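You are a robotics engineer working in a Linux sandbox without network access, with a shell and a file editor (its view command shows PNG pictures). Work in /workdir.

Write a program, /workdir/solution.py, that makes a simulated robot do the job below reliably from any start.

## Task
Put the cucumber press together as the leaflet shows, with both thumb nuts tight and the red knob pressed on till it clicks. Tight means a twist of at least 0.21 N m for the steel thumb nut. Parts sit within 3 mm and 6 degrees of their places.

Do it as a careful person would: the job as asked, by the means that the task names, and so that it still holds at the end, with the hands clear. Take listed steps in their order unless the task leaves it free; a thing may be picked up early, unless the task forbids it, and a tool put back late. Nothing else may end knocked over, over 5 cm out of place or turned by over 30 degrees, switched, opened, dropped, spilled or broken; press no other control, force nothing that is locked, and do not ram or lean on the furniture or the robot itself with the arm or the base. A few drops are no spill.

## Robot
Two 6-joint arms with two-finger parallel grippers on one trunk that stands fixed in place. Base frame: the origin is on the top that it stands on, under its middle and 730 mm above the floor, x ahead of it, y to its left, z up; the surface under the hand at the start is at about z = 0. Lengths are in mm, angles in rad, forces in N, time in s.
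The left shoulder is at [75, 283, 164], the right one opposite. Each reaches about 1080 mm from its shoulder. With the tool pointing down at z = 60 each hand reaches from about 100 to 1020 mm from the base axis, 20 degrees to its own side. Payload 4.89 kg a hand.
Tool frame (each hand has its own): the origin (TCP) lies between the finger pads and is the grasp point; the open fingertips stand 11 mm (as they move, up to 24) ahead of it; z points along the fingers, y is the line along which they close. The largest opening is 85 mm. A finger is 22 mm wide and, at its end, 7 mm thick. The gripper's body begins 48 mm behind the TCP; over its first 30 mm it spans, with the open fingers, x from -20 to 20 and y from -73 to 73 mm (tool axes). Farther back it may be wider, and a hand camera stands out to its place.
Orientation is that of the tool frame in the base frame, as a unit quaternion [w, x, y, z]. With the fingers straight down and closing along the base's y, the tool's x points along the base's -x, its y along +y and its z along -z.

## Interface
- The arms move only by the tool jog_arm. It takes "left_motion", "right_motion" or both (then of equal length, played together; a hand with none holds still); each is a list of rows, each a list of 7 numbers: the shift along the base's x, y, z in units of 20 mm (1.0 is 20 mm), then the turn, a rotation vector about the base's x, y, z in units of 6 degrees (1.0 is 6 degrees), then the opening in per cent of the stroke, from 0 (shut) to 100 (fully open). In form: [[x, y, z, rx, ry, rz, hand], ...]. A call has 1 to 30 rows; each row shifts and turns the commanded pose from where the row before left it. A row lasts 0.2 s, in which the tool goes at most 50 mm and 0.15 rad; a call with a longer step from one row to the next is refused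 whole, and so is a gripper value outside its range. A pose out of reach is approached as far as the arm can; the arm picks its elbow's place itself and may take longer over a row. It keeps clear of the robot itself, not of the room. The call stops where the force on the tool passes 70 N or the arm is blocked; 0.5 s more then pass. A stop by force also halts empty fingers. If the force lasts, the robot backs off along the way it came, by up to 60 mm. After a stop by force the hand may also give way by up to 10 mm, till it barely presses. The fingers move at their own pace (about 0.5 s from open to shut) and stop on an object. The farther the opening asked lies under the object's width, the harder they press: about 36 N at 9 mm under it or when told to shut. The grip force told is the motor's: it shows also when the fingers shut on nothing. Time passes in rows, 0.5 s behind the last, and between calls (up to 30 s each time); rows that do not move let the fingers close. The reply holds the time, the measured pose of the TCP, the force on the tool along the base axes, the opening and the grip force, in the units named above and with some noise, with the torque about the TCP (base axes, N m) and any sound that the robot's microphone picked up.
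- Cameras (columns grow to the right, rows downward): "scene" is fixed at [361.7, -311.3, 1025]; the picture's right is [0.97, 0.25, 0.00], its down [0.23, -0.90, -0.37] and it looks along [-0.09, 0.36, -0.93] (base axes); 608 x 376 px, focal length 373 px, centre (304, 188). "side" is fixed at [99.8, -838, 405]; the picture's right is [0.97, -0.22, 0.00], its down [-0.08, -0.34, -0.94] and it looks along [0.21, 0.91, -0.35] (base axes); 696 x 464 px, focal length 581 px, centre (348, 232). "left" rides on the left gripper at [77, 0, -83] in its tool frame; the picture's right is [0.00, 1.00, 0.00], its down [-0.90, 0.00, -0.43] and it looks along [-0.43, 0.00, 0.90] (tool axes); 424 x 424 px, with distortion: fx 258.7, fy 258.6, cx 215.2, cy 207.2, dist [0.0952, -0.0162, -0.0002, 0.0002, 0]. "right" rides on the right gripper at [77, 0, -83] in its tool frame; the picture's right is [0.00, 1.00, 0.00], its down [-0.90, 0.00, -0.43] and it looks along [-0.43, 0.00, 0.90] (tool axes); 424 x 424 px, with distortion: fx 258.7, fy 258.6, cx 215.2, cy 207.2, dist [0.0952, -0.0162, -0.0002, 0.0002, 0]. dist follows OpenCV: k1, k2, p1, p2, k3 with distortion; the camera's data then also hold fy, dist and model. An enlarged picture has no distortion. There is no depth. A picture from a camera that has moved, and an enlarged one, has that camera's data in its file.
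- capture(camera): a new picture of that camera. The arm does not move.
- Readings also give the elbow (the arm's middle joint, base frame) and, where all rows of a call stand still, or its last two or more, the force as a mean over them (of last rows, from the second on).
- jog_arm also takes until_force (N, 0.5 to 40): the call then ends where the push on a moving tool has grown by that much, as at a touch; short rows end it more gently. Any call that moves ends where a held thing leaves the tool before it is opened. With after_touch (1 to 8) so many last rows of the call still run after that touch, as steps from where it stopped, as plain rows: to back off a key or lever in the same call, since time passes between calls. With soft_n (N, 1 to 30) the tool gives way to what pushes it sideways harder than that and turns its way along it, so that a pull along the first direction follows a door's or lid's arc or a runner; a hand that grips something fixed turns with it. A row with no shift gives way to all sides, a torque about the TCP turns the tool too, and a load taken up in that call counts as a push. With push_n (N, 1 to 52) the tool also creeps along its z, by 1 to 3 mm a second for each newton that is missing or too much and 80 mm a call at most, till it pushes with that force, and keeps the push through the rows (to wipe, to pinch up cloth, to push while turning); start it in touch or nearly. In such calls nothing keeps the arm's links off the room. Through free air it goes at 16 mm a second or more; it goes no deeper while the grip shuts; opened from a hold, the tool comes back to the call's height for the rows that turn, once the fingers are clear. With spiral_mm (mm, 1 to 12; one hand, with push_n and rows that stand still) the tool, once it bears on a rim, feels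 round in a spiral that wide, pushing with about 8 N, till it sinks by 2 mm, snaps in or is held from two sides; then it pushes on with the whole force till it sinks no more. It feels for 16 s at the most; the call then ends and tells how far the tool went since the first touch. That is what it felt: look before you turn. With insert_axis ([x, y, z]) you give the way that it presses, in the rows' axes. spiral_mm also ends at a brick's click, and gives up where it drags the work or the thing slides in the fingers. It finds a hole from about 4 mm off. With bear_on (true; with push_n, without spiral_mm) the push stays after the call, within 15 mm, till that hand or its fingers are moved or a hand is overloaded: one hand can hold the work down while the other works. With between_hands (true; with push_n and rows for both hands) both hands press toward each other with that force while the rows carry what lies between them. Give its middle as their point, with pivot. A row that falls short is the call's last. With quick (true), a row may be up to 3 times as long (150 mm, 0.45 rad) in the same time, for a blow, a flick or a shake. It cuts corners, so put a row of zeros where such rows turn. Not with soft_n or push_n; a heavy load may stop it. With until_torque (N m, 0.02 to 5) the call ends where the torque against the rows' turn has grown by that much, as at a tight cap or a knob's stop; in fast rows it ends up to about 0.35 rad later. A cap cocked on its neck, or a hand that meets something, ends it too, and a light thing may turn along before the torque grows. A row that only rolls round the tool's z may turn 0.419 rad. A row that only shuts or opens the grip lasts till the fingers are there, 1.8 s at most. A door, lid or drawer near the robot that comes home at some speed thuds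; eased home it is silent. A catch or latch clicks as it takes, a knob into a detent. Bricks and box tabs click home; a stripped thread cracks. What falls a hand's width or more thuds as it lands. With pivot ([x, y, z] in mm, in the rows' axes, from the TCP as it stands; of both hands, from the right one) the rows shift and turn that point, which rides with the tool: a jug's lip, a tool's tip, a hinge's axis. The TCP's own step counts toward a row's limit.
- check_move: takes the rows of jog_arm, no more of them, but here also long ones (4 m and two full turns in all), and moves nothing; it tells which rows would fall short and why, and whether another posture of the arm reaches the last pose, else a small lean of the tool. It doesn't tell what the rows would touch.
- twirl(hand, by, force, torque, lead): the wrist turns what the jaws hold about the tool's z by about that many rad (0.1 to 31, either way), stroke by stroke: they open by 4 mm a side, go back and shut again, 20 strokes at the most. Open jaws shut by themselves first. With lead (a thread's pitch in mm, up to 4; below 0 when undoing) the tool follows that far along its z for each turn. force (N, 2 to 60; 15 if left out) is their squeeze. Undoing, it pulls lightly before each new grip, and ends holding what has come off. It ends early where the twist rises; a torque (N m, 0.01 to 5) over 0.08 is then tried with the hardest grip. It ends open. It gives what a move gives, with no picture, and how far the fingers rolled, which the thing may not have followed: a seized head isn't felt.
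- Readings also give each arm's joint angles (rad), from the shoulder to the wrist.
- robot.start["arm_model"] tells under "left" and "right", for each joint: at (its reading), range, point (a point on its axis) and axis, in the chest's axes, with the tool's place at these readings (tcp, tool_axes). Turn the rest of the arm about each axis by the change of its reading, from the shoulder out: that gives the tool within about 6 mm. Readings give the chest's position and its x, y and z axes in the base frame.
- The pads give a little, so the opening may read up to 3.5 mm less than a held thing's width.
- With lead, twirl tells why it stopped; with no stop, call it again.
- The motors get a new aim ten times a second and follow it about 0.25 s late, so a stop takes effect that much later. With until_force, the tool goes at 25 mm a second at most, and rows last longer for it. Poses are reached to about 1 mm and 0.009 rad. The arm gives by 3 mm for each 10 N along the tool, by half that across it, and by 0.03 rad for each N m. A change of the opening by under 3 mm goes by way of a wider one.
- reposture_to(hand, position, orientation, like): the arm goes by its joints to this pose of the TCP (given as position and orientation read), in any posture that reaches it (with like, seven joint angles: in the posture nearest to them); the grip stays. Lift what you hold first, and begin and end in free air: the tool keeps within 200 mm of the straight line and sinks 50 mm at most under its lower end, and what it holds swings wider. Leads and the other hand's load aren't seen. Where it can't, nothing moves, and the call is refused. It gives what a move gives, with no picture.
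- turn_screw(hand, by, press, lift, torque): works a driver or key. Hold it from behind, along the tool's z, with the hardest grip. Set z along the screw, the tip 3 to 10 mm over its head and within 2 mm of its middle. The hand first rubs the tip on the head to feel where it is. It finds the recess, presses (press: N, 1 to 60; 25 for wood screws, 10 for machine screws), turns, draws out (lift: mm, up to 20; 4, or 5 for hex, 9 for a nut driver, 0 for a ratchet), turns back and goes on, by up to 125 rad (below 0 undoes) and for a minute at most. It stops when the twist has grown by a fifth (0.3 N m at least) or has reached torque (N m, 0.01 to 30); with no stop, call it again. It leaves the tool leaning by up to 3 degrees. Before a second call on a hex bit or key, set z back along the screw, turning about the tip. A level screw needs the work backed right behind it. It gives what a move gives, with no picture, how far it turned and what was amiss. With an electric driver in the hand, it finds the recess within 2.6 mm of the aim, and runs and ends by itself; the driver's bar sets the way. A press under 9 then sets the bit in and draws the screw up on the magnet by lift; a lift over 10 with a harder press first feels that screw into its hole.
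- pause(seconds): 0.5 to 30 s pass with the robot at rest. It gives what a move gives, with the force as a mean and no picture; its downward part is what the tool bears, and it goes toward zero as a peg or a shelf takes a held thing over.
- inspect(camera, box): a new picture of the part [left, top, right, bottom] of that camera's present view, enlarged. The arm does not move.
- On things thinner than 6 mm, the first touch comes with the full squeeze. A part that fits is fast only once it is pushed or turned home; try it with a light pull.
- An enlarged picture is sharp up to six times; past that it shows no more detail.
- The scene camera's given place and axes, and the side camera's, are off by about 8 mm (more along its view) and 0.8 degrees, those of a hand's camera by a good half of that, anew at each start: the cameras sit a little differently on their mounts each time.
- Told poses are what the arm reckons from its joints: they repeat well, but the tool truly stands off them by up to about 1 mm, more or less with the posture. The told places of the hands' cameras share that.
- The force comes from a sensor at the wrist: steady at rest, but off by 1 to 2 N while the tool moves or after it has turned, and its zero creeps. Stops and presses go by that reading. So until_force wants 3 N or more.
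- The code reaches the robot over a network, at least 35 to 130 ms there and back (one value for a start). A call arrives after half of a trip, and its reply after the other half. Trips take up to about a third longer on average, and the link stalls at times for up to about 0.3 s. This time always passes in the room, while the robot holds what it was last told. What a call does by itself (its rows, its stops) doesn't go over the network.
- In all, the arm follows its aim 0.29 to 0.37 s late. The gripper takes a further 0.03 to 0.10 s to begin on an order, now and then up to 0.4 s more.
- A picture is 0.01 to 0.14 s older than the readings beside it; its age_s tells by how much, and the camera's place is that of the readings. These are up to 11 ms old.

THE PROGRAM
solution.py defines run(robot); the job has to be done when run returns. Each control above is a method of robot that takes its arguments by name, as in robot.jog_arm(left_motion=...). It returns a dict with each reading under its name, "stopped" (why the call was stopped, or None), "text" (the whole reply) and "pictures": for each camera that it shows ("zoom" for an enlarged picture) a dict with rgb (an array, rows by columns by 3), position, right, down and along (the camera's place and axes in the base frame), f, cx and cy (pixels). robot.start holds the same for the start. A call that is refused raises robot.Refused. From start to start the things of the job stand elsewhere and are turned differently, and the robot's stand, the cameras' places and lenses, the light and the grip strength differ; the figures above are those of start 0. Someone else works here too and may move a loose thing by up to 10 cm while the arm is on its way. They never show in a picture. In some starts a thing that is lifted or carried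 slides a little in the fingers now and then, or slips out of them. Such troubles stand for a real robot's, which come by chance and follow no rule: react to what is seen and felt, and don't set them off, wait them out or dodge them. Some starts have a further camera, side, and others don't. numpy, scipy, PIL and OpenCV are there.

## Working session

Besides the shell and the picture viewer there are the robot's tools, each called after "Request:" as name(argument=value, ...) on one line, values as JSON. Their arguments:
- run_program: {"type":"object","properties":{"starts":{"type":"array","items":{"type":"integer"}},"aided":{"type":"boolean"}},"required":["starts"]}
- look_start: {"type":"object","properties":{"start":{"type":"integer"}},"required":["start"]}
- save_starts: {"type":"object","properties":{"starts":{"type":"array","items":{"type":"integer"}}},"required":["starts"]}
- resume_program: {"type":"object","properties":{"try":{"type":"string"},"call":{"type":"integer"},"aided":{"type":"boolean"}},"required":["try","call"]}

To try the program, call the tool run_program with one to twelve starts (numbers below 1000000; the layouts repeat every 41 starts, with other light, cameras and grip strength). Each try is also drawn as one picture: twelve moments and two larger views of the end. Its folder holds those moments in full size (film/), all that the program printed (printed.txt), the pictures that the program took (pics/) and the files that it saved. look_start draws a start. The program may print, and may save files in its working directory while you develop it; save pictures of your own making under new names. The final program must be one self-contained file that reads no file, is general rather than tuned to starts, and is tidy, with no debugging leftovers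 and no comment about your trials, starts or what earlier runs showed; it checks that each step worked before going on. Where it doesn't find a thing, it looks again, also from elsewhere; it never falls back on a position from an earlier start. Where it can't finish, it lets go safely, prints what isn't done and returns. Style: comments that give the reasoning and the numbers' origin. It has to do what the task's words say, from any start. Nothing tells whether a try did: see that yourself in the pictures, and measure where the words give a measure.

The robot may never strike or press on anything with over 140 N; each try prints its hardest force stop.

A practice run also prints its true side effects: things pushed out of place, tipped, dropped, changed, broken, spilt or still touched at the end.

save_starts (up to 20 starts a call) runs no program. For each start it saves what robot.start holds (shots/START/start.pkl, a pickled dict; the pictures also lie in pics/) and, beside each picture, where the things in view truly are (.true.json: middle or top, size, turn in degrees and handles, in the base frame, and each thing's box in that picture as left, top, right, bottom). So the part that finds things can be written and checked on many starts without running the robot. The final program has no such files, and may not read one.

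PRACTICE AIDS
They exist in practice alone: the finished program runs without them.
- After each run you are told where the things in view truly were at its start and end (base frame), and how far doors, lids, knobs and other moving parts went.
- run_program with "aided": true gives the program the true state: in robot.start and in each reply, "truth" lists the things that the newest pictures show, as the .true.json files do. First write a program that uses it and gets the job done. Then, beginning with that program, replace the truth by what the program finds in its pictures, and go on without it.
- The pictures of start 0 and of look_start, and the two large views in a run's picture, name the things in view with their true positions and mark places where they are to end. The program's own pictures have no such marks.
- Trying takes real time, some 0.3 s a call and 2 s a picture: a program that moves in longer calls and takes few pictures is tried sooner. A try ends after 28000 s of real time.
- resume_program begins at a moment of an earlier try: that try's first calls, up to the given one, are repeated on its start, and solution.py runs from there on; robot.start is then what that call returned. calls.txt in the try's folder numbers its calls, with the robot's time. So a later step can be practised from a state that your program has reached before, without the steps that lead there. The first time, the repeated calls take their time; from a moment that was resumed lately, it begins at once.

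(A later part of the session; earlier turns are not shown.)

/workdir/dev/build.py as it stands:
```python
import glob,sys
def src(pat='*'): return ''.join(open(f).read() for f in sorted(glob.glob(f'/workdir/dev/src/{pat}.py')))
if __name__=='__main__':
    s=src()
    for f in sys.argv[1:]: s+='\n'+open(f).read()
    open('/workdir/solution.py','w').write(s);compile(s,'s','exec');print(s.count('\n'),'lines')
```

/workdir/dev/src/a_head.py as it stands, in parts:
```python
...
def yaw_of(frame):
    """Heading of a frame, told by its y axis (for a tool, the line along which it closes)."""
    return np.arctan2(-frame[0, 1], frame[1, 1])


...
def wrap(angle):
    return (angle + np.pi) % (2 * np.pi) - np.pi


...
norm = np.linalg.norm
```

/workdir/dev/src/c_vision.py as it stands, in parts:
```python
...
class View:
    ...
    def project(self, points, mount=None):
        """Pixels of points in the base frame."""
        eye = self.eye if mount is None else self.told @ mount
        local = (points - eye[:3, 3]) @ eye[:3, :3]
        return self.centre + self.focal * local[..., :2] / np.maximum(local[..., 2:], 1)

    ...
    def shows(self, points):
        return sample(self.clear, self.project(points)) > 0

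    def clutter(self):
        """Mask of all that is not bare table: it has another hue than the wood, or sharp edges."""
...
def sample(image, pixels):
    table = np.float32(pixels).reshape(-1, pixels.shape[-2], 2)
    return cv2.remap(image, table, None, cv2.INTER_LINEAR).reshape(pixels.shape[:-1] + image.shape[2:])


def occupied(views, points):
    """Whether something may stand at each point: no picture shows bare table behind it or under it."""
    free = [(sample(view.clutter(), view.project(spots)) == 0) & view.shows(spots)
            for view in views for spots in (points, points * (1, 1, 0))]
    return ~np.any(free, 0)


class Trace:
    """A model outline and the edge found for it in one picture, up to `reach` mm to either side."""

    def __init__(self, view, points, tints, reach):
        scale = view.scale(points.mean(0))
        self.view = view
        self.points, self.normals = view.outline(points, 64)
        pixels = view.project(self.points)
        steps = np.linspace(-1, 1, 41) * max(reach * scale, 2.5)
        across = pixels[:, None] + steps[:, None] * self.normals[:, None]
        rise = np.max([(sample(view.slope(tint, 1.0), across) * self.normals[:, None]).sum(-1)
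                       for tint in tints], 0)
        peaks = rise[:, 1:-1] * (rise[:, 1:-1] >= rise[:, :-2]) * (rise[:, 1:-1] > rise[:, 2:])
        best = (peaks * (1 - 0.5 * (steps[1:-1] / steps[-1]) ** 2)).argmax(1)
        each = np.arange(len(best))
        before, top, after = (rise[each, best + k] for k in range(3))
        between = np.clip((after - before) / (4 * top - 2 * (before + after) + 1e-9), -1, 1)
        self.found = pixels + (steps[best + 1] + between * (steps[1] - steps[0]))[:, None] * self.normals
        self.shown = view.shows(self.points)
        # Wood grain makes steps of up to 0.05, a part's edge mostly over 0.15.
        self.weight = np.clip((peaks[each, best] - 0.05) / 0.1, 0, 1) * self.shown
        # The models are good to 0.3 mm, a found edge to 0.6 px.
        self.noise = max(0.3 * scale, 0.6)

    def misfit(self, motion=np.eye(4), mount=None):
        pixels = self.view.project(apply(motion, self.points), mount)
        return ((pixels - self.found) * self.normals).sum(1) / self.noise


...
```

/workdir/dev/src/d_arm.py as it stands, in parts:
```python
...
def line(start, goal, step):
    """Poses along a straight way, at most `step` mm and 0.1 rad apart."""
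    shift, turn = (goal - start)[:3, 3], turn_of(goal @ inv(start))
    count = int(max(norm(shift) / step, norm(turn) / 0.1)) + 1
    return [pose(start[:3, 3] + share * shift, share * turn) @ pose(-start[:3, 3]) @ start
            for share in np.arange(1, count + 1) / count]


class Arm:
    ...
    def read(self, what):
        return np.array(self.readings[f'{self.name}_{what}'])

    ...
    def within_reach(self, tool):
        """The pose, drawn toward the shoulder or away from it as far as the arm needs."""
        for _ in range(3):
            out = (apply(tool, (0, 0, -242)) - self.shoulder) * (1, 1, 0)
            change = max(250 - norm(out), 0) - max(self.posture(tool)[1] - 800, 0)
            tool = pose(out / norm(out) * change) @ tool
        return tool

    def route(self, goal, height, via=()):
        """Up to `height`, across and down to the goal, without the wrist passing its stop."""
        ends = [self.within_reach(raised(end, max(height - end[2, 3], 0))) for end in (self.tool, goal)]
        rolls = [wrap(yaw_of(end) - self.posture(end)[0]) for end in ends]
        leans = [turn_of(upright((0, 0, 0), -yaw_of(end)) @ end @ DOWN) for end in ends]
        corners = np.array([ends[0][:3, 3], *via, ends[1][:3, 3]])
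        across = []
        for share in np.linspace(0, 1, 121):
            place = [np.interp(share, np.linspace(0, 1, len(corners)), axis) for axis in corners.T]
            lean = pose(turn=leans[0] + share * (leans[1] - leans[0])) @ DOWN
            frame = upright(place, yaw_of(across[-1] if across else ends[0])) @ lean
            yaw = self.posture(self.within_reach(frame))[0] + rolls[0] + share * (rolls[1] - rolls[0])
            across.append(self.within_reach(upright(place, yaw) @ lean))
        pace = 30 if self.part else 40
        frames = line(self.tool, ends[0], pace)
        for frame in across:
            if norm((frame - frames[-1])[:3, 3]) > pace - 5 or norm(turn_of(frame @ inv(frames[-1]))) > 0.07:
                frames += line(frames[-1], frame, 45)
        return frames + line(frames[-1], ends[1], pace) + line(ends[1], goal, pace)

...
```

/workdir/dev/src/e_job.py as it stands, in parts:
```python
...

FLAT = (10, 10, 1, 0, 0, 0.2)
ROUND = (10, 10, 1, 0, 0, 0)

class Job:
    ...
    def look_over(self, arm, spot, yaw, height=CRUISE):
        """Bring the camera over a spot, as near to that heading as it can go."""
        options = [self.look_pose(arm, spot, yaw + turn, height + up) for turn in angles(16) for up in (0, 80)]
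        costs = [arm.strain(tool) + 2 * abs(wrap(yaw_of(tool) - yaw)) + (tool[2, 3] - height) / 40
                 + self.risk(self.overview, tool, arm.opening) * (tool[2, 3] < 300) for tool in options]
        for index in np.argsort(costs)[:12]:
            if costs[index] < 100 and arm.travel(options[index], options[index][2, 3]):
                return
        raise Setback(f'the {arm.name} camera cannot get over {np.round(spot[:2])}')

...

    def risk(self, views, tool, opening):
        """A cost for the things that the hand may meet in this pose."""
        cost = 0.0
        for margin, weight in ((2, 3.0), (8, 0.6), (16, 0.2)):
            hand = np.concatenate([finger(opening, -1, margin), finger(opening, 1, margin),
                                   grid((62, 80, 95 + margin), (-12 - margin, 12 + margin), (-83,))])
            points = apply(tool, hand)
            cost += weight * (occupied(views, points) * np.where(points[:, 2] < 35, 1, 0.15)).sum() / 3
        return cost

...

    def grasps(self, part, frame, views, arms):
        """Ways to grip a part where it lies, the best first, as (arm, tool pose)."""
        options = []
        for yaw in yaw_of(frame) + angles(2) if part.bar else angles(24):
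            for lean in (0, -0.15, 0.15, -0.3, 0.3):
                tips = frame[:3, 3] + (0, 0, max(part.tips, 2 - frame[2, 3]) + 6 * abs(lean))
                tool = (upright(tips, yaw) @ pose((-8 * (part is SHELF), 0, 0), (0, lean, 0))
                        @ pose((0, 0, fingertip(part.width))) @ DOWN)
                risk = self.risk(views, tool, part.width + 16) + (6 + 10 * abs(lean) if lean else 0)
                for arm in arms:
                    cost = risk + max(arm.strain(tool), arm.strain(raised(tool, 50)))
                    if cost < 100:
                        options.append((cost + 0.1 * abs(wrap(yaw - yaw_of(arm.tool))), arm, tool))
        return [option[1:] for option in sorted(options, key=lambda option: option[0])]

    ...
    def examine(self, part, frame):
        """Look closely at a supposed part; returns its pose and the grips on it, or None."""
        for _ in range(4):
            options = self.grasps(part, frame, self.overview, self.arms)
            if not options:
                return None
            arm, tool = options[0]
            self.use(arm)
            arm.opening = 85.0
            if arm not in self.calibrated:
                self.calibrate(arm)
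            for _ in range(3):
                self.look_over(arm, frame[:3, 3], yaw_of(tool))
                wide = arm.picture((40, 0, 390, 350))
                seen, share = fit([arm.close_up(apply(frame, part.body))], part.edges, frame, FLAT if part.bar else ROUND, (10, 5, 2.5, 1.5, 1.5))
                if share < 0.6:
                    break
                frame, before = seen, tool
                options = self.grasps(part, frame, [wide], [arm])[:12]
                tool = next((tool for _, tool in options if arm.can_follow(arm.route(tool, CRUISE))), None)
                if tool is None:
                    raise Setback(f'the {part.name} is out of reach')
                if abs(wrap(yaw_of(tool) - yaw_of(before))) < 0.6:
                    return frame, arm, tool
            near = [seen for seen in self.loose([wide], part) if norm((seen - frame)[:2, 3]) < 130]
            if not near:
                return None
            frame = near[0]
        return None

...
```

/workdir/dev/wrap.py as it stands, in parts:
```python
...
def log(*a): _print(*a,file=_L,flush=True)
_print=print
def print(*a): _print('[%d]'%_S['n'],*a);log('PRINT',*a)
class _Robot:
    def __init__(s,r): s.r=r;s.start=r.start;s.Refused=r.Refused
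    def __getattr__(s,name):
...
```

```bash
cd /workdir; head -75 runs/012_start7/log.txt | cut -c1-230; tail -1 runs/012_start7/log.txt
```

```text
1 1s jog_a r move<begin n3 [531.7, -179.8, 419.6] F [-0.5, 0.4, 0.0] M [-0.04, -0.07, 0.0] w 85.2 0.1 ey406 
2 3s jog_a l move<begin n4 [534.3, 170.3, 420.6] F [-0.1, 0.5, 0.0] M [-0.07, -0.04, -0.02] w 85.2 0.1 ey405 
4 5s jog_a l travel<begin n7 [420.8, 280.1, 449.2] F [0.2, 0.3, 0.4] M [-0.03, 0.0, 0.0] w 85.2 0.2 ey415 
6 8s jog_a r travel<begin n8 [380.2, -300.5, 419.4] F [0.2, 0.2, 0.3] M [-0.02, 0.06, 0.0] w 85.2 0.0 ey415 
8 12s jog_a l travel<park<use<survey n16 [119.6, 130.0, 694.1] F [2.0, 0.1, -0.1] M [-0.01, 0.3, 0.0] w 85.2 0.2 ey430 
10 17s jog_a r travel<survey<begin n23 [340.3, -249.8, 409.6] F [0.8, -0.6, -1.7] M [0.02, 0.15, -0.09] w 85.2 0.0 ey430 
14 24s jog_a r travel<survey<begin n30 [311.0, -70.3, 409.8] F [-0.2, -0.1, 1.3] M [0.05, -0.05, 0.06] w 85.2 0.0 ey430 
15 27s jog_a r travel<survey<begin n13 [300.1, -1.0, 409.7] F [-0.9, -0.3, 2.4] M [0.12, -0.18, 0.1] w 85.2 0.0 ey430 
19 31s jog_a r travel<survey<begin n11 [298.8, 287.4, 409.1] F [-0.8, -0.1, 1.9] M [0.08, -0.17, 0.1] w 85.2 0.1 ey430 
   SEARCH base [11, 12, 16, 17, 20, 21] [array([176., -97.,  -1.]), array([ 169., -125.,   -2.]), array([212., 269.,   0.])] 3.5s
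23 41s jog_a r travel<look_over<calibrate<begin n30 [276.6, -35.1, 346.4] F [0.1, -0.1, -0.5] M [-0.01, 0.05, -0.04] w 85.2 0.0 ey430 
24 44s jog_a r travel<look_over<calibrate<begin n10 [271.3, -115.6, 329.4] F [0.7, 0.0, -1.1] M [-0.07, 0.14, -0.09] w 85.2 0.1 ey430 
27 48s jog_a r travel<look_over<calibrate<begin n18 [250.3, -117.1, 224.5] F [0.0, -0.1, 0.6] M [0.0, 0.01, -0.01] w 85.2 0.0 ey430 
30 54s jog_a r travel<look_over<calibrate<begin n20 [166.3, -106.5, 330.6] F [-0.2, 0.1, 1.3] M [0.03, -0.03, 0.06] w 85.2 0.1 ey430 
33 58s jog_a r travel<look_over<calibrate<begin n18 [147.9, -24.6, 225.2] F [-0.7, 0.1, 2.5] M [0.09, -0.13, 0.13] w 85.2 0.0 ey430 
36 63s jog_a r travel<look_over<calibrate<begin n20 [150.0, -2.9, 330.0] F [-1.1, -0.2, 3.4] M [0.15, -0.21, 0.15] w 85.2 0.1 ey430 
   FIT calibrate BASE [25, 28, 31, 34, 37] q0.97 [173.18 -94.76   0.  ] d [1.38 2.82 0.  ] [ 0.    0.   -0.03] ERR [0.18 0.24 0.  ] tilt 0
   MOUNT [0.13 2.18 4.63] [0.27 0.34 0.14]
   FIT calibrate 3 edges [25, 28, 31, 34, 37] q0.68 [173.27 -94.72   0.  ] d [ 0.06 -0.08  0.  ] [0.   0.   0.26] ERR [0.27 0.28 0.  ] tilt 0
   MOUNT [-0.68  0.66  5.32] [0.11 0.43 0.16]
   SEARCH juice cup [11, 12, 16, 17, 20, 21] [array([233., 109.,   2.]), array([442., -18.,  -0.])] 0.5s
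39 67s jog_a r travel<look_over<examine<pick n7 [157.5, 128.3, 224.8] F [-0.8, -0.5, 3.5] M [0.18, -0.16, 0.15] w 85.2 0.1 ey430 
   FIT examine CUP [41] q1.00 [233.17 109.2    0.67] d [0.48 0.55 0.67] [0. 0. 0.] ERR [0.17 0.2  0.67] tilt 0
44 74s jog_a r travel<look_over<examine<pick n30 [268.4, 113.9, 224.8] F [-0.6, -0.2, 1.5] M [0.06, -0.09, 0.05] w 85.2 0.1 ey430 
45 78s jog_a r travel<look_over<examine<pick n13 [309.6, 108.9, 225.7] F [-0.5, -0.2, 0.1] M [0.03, -0.07, 0.0] w 85.2 0.2 ey430 
   FIT examine CUP [47] q1.00 [232.69 109.31   1.04] d [-0.47  0.11  0.37] [0. 0. 0.] ERR [-0.31  0.31  1.04] tilt 0
50 85s jog_a r travel<look_over<examine<pick n30 [199.6, 123.2, 225.1] F [-0.8, -0.2, 2.6] M [0.13, -0.15, 0.13] w 85.2 0.1 ey430 
51 88s jog_a r travel<look_over<examine<pick n13 [157.7, 128.9, 225.6] F [-0.6, 0.1, 3.1] M [0.09, -0.13, 0.15] w 85.2 0.0 ey430 
   FIT examine CUP [53] q1.00 [233.41 109.35   1.25] d [0.71 0.03 0.21] [0. 0. 0.] ERR [0.41 0.35 1.25] tilt 0
   SEARCH juice cup [52] [array([234., 110.,   3.])] 0.1s
56 91s jog_a r travel<look_over<examine<pick n3 [159.4, 130.0, 224.4] F [-1.3, 0.2, 2.9] M [0.07, -0.23, 0.13] w 85.2 0.0 ey430 
   FIT examine CUP [58] q1.00 [232.97 109.39   2.63] d [-0.55 -0.26 -0.74] [0. 0. 0.] ERR [-0.03  0.39  2.63] tilt 0
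61 99s jog_a r travel<look_over<examine<pick n30 [269.4, 115.3, 225.3] F [-0.8, 0.0, 1.2] M [0.03, -0.13, 0.06] w 85.2 0.0 ey430 
62 102s jog_a r travel<look_over<examine<pick n13 [310.4, 109.4, 225.2] F [-0.6, -0.5, 0.0] M [0.06, -0.08, -0.01] w 85.2 0.1 ey430 
   FIT examine CUP [64] q1.00 [232.87 109.5    2.17] d [-0.11  0.11 -0.46] [0. 0. 0.] ERR [-0.13  0.5   2.17] tilt 0
67 110s jog_a r travel<look_over<examine<pick n30 [200.1, 124.4, 225.4] F [-0.7, 0.1, 2.4] M [0.09, -0.13, 0.11] w 85.2 0.1 ey430 
68 113s jog_a r travel<look_over<examine<pick n13 [158.8, 129.6, 224.4] F [-0.7, 0.0, 2.9] M [0.11, -0.16, 0.14] w 85.2 0.1 ey430 
   FIT examine CUP [70] q1.00 [233.28 109.1    1.89] d [ 0.41 -0.4  -0.28] [0. 0. 0.] ERR [0.28 0.1  1.89] tilt 0
   SEARCH juice cup [69] [array([233., 109.,   3.])] 0.1s
73 115s jog_a r travel<look_over<examine<pick n3 [158.7, 129.6, 225.6] F [-1.0, 0.0, 3.0] M [0.12, -0.18, 0.14] w 85.2 0.2 ey430 
   FIT examine CUP [75] q1.00 [232.88 109.4    2.34] d [-0.59 -0.01 -0.63] [0. 0. 0.] ERR [-0.12  0.4   2.34] tilt 0
78 123s jog_a r travel<look_over<examine<pick n30 [269.0, 114.0, 225.2] F [-0.9, -0.3, 1.7] M [0.07, -0.15, 0.06] w 85.2 0.1 ey430 
79 126s jog_a r travel<look_over<examine<pick n13 [310.5, 110.1, 225.6] F [-0.4, -0.4, 0.1] M [0.05, -0.06, 0.0] w 85.2 0.1 ey430 
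   FIT examine CUP [81] q1.00 [233.   109.11   2.01] d [ 0.11 -0.29 -0.33] [0. 0. 0.] ERR [-0.    0.11  2.01] tilt 0
84 134s jog_a r travel<look_over<examine<pick n30 [199.7, 124.0, 225.9] F [-1.0, 0.1, 2.7] M [0.09, -0.17, 0.12] w 85.2 0.1 ey430 
85 137s jog_a r travel<look_over<examine<pick n13 [159.2, 129.1, 224.2] F [-1.3, 0.5, 3.1] M [0.05, -0.23, 0.12] w 85.2 0.0 ey430 
   FIT examine CUP [87] q1.00 [233.04 109.21   1.89] d [ 0.04  0.1  -0.12] [0. 0. 0.] ERR [0.04 0.21 1.89] tilt 0
   SEARCH juice cup [86] [array([233., 110.,   3.])] 0.1s
90 140s jog_a r travel<look_over<examine<pick n3 [158.7, 130.2, 225.4] F [-1.2, 0.3, 2.8] M [0.07, -0.21, 0.14] w 85.2 0.0 ey430 
   FIT examine CUP [92] q1.00 [233.11 109.16   2.42] d [-0.1  -0.37 -0.66] [0. 0. 0.] ERR [0.11 0.16 2.42] tilt 0
95 148s jog_a r travel<look_over<examine<pick n30 [268.8, 115.3, 225.6] F [-1.2, -0.1, 1.1] M [0.04, -0.19, 0.04] w 85.2 0.1 ey430 
96 151s jog_a r travel<look_over<examine<pick n13 [310.0, 109.2, 225.1] F [-0.5, -0.3, 0.2] M [0.05, -0.07, 0.01] w 85.2 0.0 ey430 
   FIT examine CUP [98] q1.00 [232.92 109.38   2.04] d [-0.19  0.22 -0.37] [0. 0. 0.] ERR [-0.08  0.38  2.04] tilt 0
101 158s jog_a r travel<look_over<examine<pick n30 [200.0, 124.1, 225.0] F [-0.7, 0.1, 2.8] M [0.1, -0.12, 0.12] w 85.2 0.1 ey430 
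102 162s jog_a r travel<look_over<examine<pick n13 [158.4, 129.1, 224.6] F [-0.7, 0.1, 3.1] M [0.09, -0.15, 0.14] w 85.2 0.0 ey430 
   FIT examine CUP [104] q1.00 [232.99 109.26   1.78] d [ 0.07 -0.11 -0.27] [0. 0. 0.] ERR [-0.01  0.26  1.78] tilt 0
   SEARCH juice cup [103] [array([233., 110.,   3.])] 0.1s
107 170s jog_a r travel<look_over<examine<pick n30 [474.1, 32.4, 305.1] F [-0.6, 0.3, 1.2] M [-0.02, -0.1, 0.06] w 85.2 0.1 ey430 
108 172s jog_a r travel<look_over<examine<pick n5 [509.2, 20.3, 305.1] F [-0.9, 0.4, 1.1] M [-0.02, -0.13, 0.04] w 85.2 0.1 ey430 
   FIT examine CUP [110] q0.42 [439.02 -19.72   0.05] d [-3.18 -1.66  0.05] [0. 0. 0.] ERR [ 206.02 -128.72    0.05] tilt 0
   SEARCH juice cup [109] [array([550.,  11.,   1.]), array([638.,  91.,  -0.])] 0.1s
112 177s jog_a r travel<look_over<examine<pick n17 [549.1, 87.8, 304.7] F [-1.0, 0.0, 2.2] M [0.08, -0.17, 0.1] w 85.2 0.1 ey430 
   FIT examine CUP [114] q0.24 [541.52  10.47   0.66] d [-8.16 -0.58 -0.02] [0. 0. 0.] ERR [308.52 -98.53   0.66] tilt 0
   SEARCH juice cup [113] [array([439., -20.,   2.]), array([533., 124.,  -1.]), array([538.,   8.,  -0.])] 0.1s
116 182s jog_a r travel<look_over<examine<pick n16 [507.0, 18.4, 305.8] F [-0.8, 0.3, 0.9] M [0.0, -0.11, 0.03] w 85.2 0.1 ey430 
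   FIT examine CUP [118] q0.42 [439.22 -19.84   1.58] d [-0.16  0.17  0.05] [0. 0. 0.] ERR [ 206.22 -128.84    1.58] tilt 0
   SEARCH juice cup [117] [array([639.,  92.,   0.]), array([550.,  11.,   0.])] 0.1s
120 186s jog_a r travel<look_over<examine<pick n16 [550.4, 88.2, 304.3] F [-1.1, 0.1, 2.3] M [0.06, -0.2, 0.09] w 85.2 0.0 ey430 
   FIT examine CUP [122] q0.17 [545.05  10.72   0.28] d [-5.29 -0.4   0.02] [0. 0. 0.] ERR [312.05 -98.28   0.28] tilt 0
   SEARCH juice cup [121] [array([438., -20.,   0.])] 0.1s
PRINT the juice cup was not found
124 194s jog_a r travel<survey n30 [407.6, -141.6, 405.4] F [-0.2, 0.1, 0.0] M [-0.03, 0.0, -0.04] w 85.2 0.0 ey430 
125 197s jog_a r travel<survey n15 [340.0, -250.0, 409.5] F [0.7, 0.2, -1.7] M [-0.09, 0.15, -0.11] w 85.2 0.0 ey430 
129 204s jog_a r travel<survey n30 [310.7, -70.7, 409.4] F [-1.2, 0.1, 1.6] M [0.03, -0.18, 0.04] w 85.2 0.1 ey430 
130 208s jog_a r travel<survey n13 [299.8, 0.3, 409.8] F [-1.0, 0.1, 2.2] M [0.06, -0.18, 0.1] w 85.2 0.0 ey430 
real 676 s, cpu 55
```

```bash
cd /workdir/dev/src && python3 - <<'E'
def sub(f,a,b,n=1):
    s=open(f).read();assert a in s,a;open(f,'w').write(s.replace(a,b) if n==0 else s.replace(a,b,n))
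s=open('c_vision.py').read();a=s.index('def occupied(');b=s.index('class Trace')
s=s[:a]+'''def occupied(views, points, unseen=True):
    """Whether something may stand at each point: no picture shows bare table behind it or under it."""
    bare, seen = False, False
    for view in views:
        for spots in (points, points * (1, 1, 0)):
            bare = bare | (view.shows(spots) & (sample(view.clutter(), view.project(spots)) == 0))
        seen = seen | view.shows(points * (1, 1, 0))
    return ~bare & (seen | unseen)


'''+s[b:];open('c_vision.py','w').write(s)
sub('e_job.py',"def risk(self, views, tool, opening):","def risk(self, tool, opening, close=None):")
sub('e_job.py',"""            cost += weight * (occupied(views, points) * np""","""            taken = occupied(self.overview, points)
            if close:
                taken = occupied([close], points, taken)
            cost += weight * (taken * np""")
sub('e_job.py',"self.risk(self.overview, tool, arm.opening)","self.risk(tool, arm.opening)")
sub('e_job.py',"def grasps(self, part, frame, views, arms):","def grasps(self, part, frame, arms, close=None):")
sub('e_job.py',"self.risk(views, tool, part.width + 16)","self.risk(tool, part.width + 16, close)")
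sub('e_job.py',"self.grasps(part, frame, self.overview, self.arms)","self.grasps(part, frame, self.arms)")
sub('e_job.py',"self.grasps(part, frame, [wide], [arm])","self.grasps(part, frame, [arm], wide)")
sub('e_job.py',"cost + 0.1 * abs(wrap","cost + (0.5 if close else 0.1) * abs(wrap")
sub('e_job.py',"""            for _ in range(3):
                self.look_over(arm, frame""","""            for last in (False, True):
                self.look_over(arm, frame""")
sub('e_job.py',"if abs(wrap(yaw_of(tool) - yaw_of(before))) < 0.6:","if last or abs(wrap(yaw_of(tool) - yaw_of(before))) < 0.6:")
sub('e_job.py',"FLAT = (10, 10, 1, 0, 0, 0.2)\nROUND = (10, 10, 1, 0, 0, 0)","FLAT = (10, 10, 0, 0, 0, 0.2)\nROUND = (10, 10, 0, 0, 0, 0)")
sub('d_arm.py',"norm(turn) / 0.1))","norm(turn) / 0.145))")
sub('d_arm.py',"np.linspace(0, 1, 121)","np.linspace(0, 1, 201)")
sub('d_arm.py',"> 0.07:","> 0.11:")
sub('../wrap.py',"def print(*a): _print('[%d]'%_S['n'],*a);log('PRINT',*a)","""def print(*a):
    _print('[%d]'%_S['n'],*a);log('PRINT',*a);_S['t']+=1
    if _S['t']>=globals().get('_MAXP',99): raise SystemError('dev abort')""")
E
cd /workdir; cat > dev/sub.py <<'E'
import os;os.chdir('/workdir/dev/src')
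def sub(f,a,b,n=1):
    s=open(f).read();assert a in s,a;open(f,'w').write(s.replace(a,b) if n==0 else s.replace(a,b,n))
def between(f,a,b,new):
    s=open(f).read();i=s.index(a);j=s.index(b,i+1) if b else len(s);open(f,'w').write(s[:i]+new+s[j:])
E
echo "_MAXP=2" > dev/p2.py; python3 dev/build.py dev/wrap.py dev/p2.py
```

```text
887 lines
```

Request:
run_program(starts=[7,3,35], aided=true)

```text
start 7: the program ran to its end; ended at 631 s after 468 calls; force stops 0; side effects: cp plunger is still touched; picture: runs/013_start7/film.png
truly, at the start (base frame, mm): press base middle [173.0, -95.0, 76.0], turned 77.0 degrees; juice cup middle [233.0, 109.0, 13.0], turned 125.0 degrees; press shelf middle [227.0, 248.0, 15.0], turned 23.0 degrees; strainer funnel middle [440.0, -19.0, 16.0], turned -154.0 degrees; press barrel middle [332.0, -88.0, 30.0], turned 142.0 degrees; press plunger middle [421.0, -148.0, 47.0], turned 74.0 degrees; press yoke middle [195.0, 325.0, 17.0], turned 23.0 degrees; steel thumb nut middle [353.0, -229.0, 8.0], turned 52.0 degrees; steel thumb nut middle [392.0, -320.0, 8.0], turned 66.0 degrees; palm knob middle [442.0, -244.0, 13.0], turned -51.0 degrees; cucumber press leaflet middle [607.0, -63.0, 133.0], turned -88.0 degrees; strainer rest middle [365.0, 120.0, 9.0], turned -90.0 degrees; bar rest middle [212.0, 283.0, 6.0], turned 23.0 degrees
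truly, at the end (base frame, mm): press base middle [173.0, -95.0, 76.0], turned 77.0 degrees; juice cup middle [173.0, -95.0, 25.0], turned 33.0 degrees; press shelf middle [173.0, -94.0, 55.0], turned -103.0 degrees; strainer funnel middle [172.0, -94.0, 58.0], turned -150.0 degrees; press barrel middle [173.0, -94.0, 98.0], turned 131.0 degrees; press plunger middle [174.0, -94.0, 179.0], turned 93.0 degrees; press yoke middle [195.0, 325.0, 17.0], turned 23.0 degrees; steel thumb nut middle [353.0, -229.0, 8.0], turned 52.0 degrees; steel thumb nut middle [392.0, -320.0, 8.0], turned 66.0 degrees; palm knob middle [442.0, -244.0, 13.0], turned -51.0 degrees; strainer rest middle [365.0, 120.0, 9.0], turned -90.0 degrees; bar rest middle [212.0, 283.0, 6.0], turned 23.0 degrees; cucumber press leaflet middle [607.0, -63.0, 133.0], turned -88.0 degrees
[183] the juice cup does not go home
[468] the plunger does not go home
red:

Traceback (most recent call last):
  File "solution.py", line 881, in run
    try: _run(_Robot(robot))
         ~~~~^^^^^^^^^^^^^^^
  File "solution.py", line 825, in run
    Job(robot).run()
    ~~~~~~~~~~~~~~^^
  File "solution.py", line 817, in run
    self.fit_part(part)
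    ~~~~~~~~~~~~~^^^^^^
  File "solution.py", line 792, in fit_part
    print(setback)
    ~~~~~^^^^^^^^^
  File "solution.py", line 837, in print
    if _S['t']>=globals().get('_MAXP',99): raise SystemError('dev abort')
                                           ^^^^^^^^^^^^^^^^^^^^^^^^^^^^^^
SystemError: dev abort

start 3: the program ran to its end; ended at 869 s after 353 calls; force stops 0; side effects: none; picture: runs/013_start3/film.png
truly, at the start (base frame, mm): press base middle [252.0, 1.0, 76.0], turned 68.0 degrees; juice cup middle [81.0, 157.0, 13.0], turned -33.0 degrees; press shelf middle [376.0, 270.0, 15.0], turned -17.0 degrees; strainer funnel middle [416.0, 72.0, 16.0], turned -96.0 degrees; press barrel middle [407.0, -146.0, 30.0], turned 136.0 degrees; press plunger middle [136.0, -182.0, 47.0], turned 71.0 degrees; press yoke middle [401.0, 349.0, 17.0], turned -17.0 degrees; steel thumb nut middle [423.0, -60.0, 8.0], turned 128.0 degrees; steel thumb nut middle [332.0, -345.0, 8.0], turned -119.0 degrees; palm knob middle [482.0, -304.0, 13.0], turned 56.0 degrees; cucumber press leaflet middle [605.0, -26.0, 133.0], turned -87.0 degrees; bar rest middle [387.0, 306.0, 6.0], turned -17.0 degrees; strainer rest middle [365.0, 170.0, 9.0], turned -90.0 degrees; cell cap middle [465.0, -465.0, 13.0], turned -90.0 degrees; cell cap middle [390.0, -465.0, 13.0], turned -90.0 degrees
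truly, at the end (base frame, mm): press base middle [251.0, 0.0, 76.0], turned 67.0 degrees; juice cup middle [251.0, 0.0, 25.0], turned 174.0 degrees; press shelf middle [251.0, 1.0, 55.0], turned -113.0 degrees; strainer funnel middle [251.0, 2.0, 58.0], turned -129.0 degrees; press barrel middle [251.0, 2.0, 98.0], turned 163.0 degrees; press plunger middle [251.0, 1.0, 121.0], turned -3.0 degrees; press yoke middle [252.0, 1.0, 134.0], turned 67.0 degrees; steel thumb nut middle [274.0, 55.0, 147.0], turned 165.0 degrees; steel thumb nut middle [228.0, -55.0, 147.0], turned -167.0 degrees; palm knob middle [251.0, 1.0, 170.0], turned -38.0 degrees; strainer rest middle [365.0, 170.0, 9.0], turned -90.0 degrees; cucumber press leaflet middle [605.0, -26.0, 133.0], turned -87.0 degrees; bar rest middle [387.0, 306.0, 6.0], turned -17.0 degrees

start 35: the program ran to its end; ended at 190 s after 128 calls; force stops 0; side effects: none; picture: runs/013_start35/film.png
truly, at the start (base frame, mm): press base middle [210.0, 13.0, 76.0], turned 178.0 degrees; juice cup middle [466.0, 126.0, 13.0], turned 101.0 degrees; press shelf middle [275.0, 301.0, 15.0], turned -24.0 degrees; strainer funnel middle [375.0, 84.0, 16.0], turned -139.0 degrees; press barrel middle [338.0, -210.0, 30.0], turned -139.0 degrees; press plunger middle [357.0, -45.0, 47.0], turned -37.0 degrees; press yoke middle [309.0, 377.0, 17.0], turned -24.0 degrees; steel thumb nut middle [437.0, -49.0, 8.0], turned 102.0 degrees; steel thumb nut middle [255.0, -90.0, 8.0], turned -48.0 degrees; palm knob middle [555.0, -301.0, 13.0], turned 125.0 degrees; cucumber press leaflet middle [622.0, 36.0, 133.0], turned -91.0 degrees; bar rest middle [291.0, 336.0, 6.0], turned -24.0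 degrees; strainer rest middle [365.0, 170.0, 9.0], turned -90.0 degrees
truly, at the end (base frame, mm): press base middle [210.0, 27.0, 76.0], turned 178.0 degrees; juice cup middle [210.0, 28.0, 25.0], turned 79.0 degrees; press shelf middle [211.0, 28.0, 55.0], turned 178.0 degrees; strainer funnel middle [375.0, 84.0, 16.0], turned -139.0 degrees; press barrel middle [338.0, -210.0, 30.0], turned -139.0 degrees; press plunger middle [357.0, -45.0, 47.0], turned -37.0 degrees; press yoke middle [309.0, 377.0, 17.0], turned -24.0 degrees; steel thumb nut middle [437.0, -49.0, 8.0], turned 102.0 degrees; steel thumb nut middle [255.0, -90.0, 8.0], turned -48.0 degrees; palm knob middle [555.0, -301.0, 13.0], turned 125.0 degrees; bar rest middle [291.0, 336.0, 6.0], turned -24.0 degrees; strainer rest middle [365.0, 170.0, 9.0], turned -90.0 degrees
[115] the shelf slipped out of the hand
[128] the shelf was not found
red:

Traceback (most recent call last):
  File "solution.py", line 881, in run
    try: _run(_Robot(robot))
         ~~~~^^^^^^^^^^^^^^^
  File "solution.py", line 825, in run
    Job(robot).run()
    ~~~~~~~~~~~~~~^^
  File "solution.py", line 817, in run
    self.fit_part(part)
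    ~~~~~~~~~~~~~^^^^^^
  File "solution.py", line 792, in fit_part
    print(setback)
    ~~~~~^^^^^^^^^
  File "solution.py", line 837, in print
    if _S['t']>=globals().get('_MAXP',99): raise SystemError('dev abort')
                                           ^^^^^^^^^^^^^^^^^^^^^^^^^^^^^^
SystemError: dev abort
```

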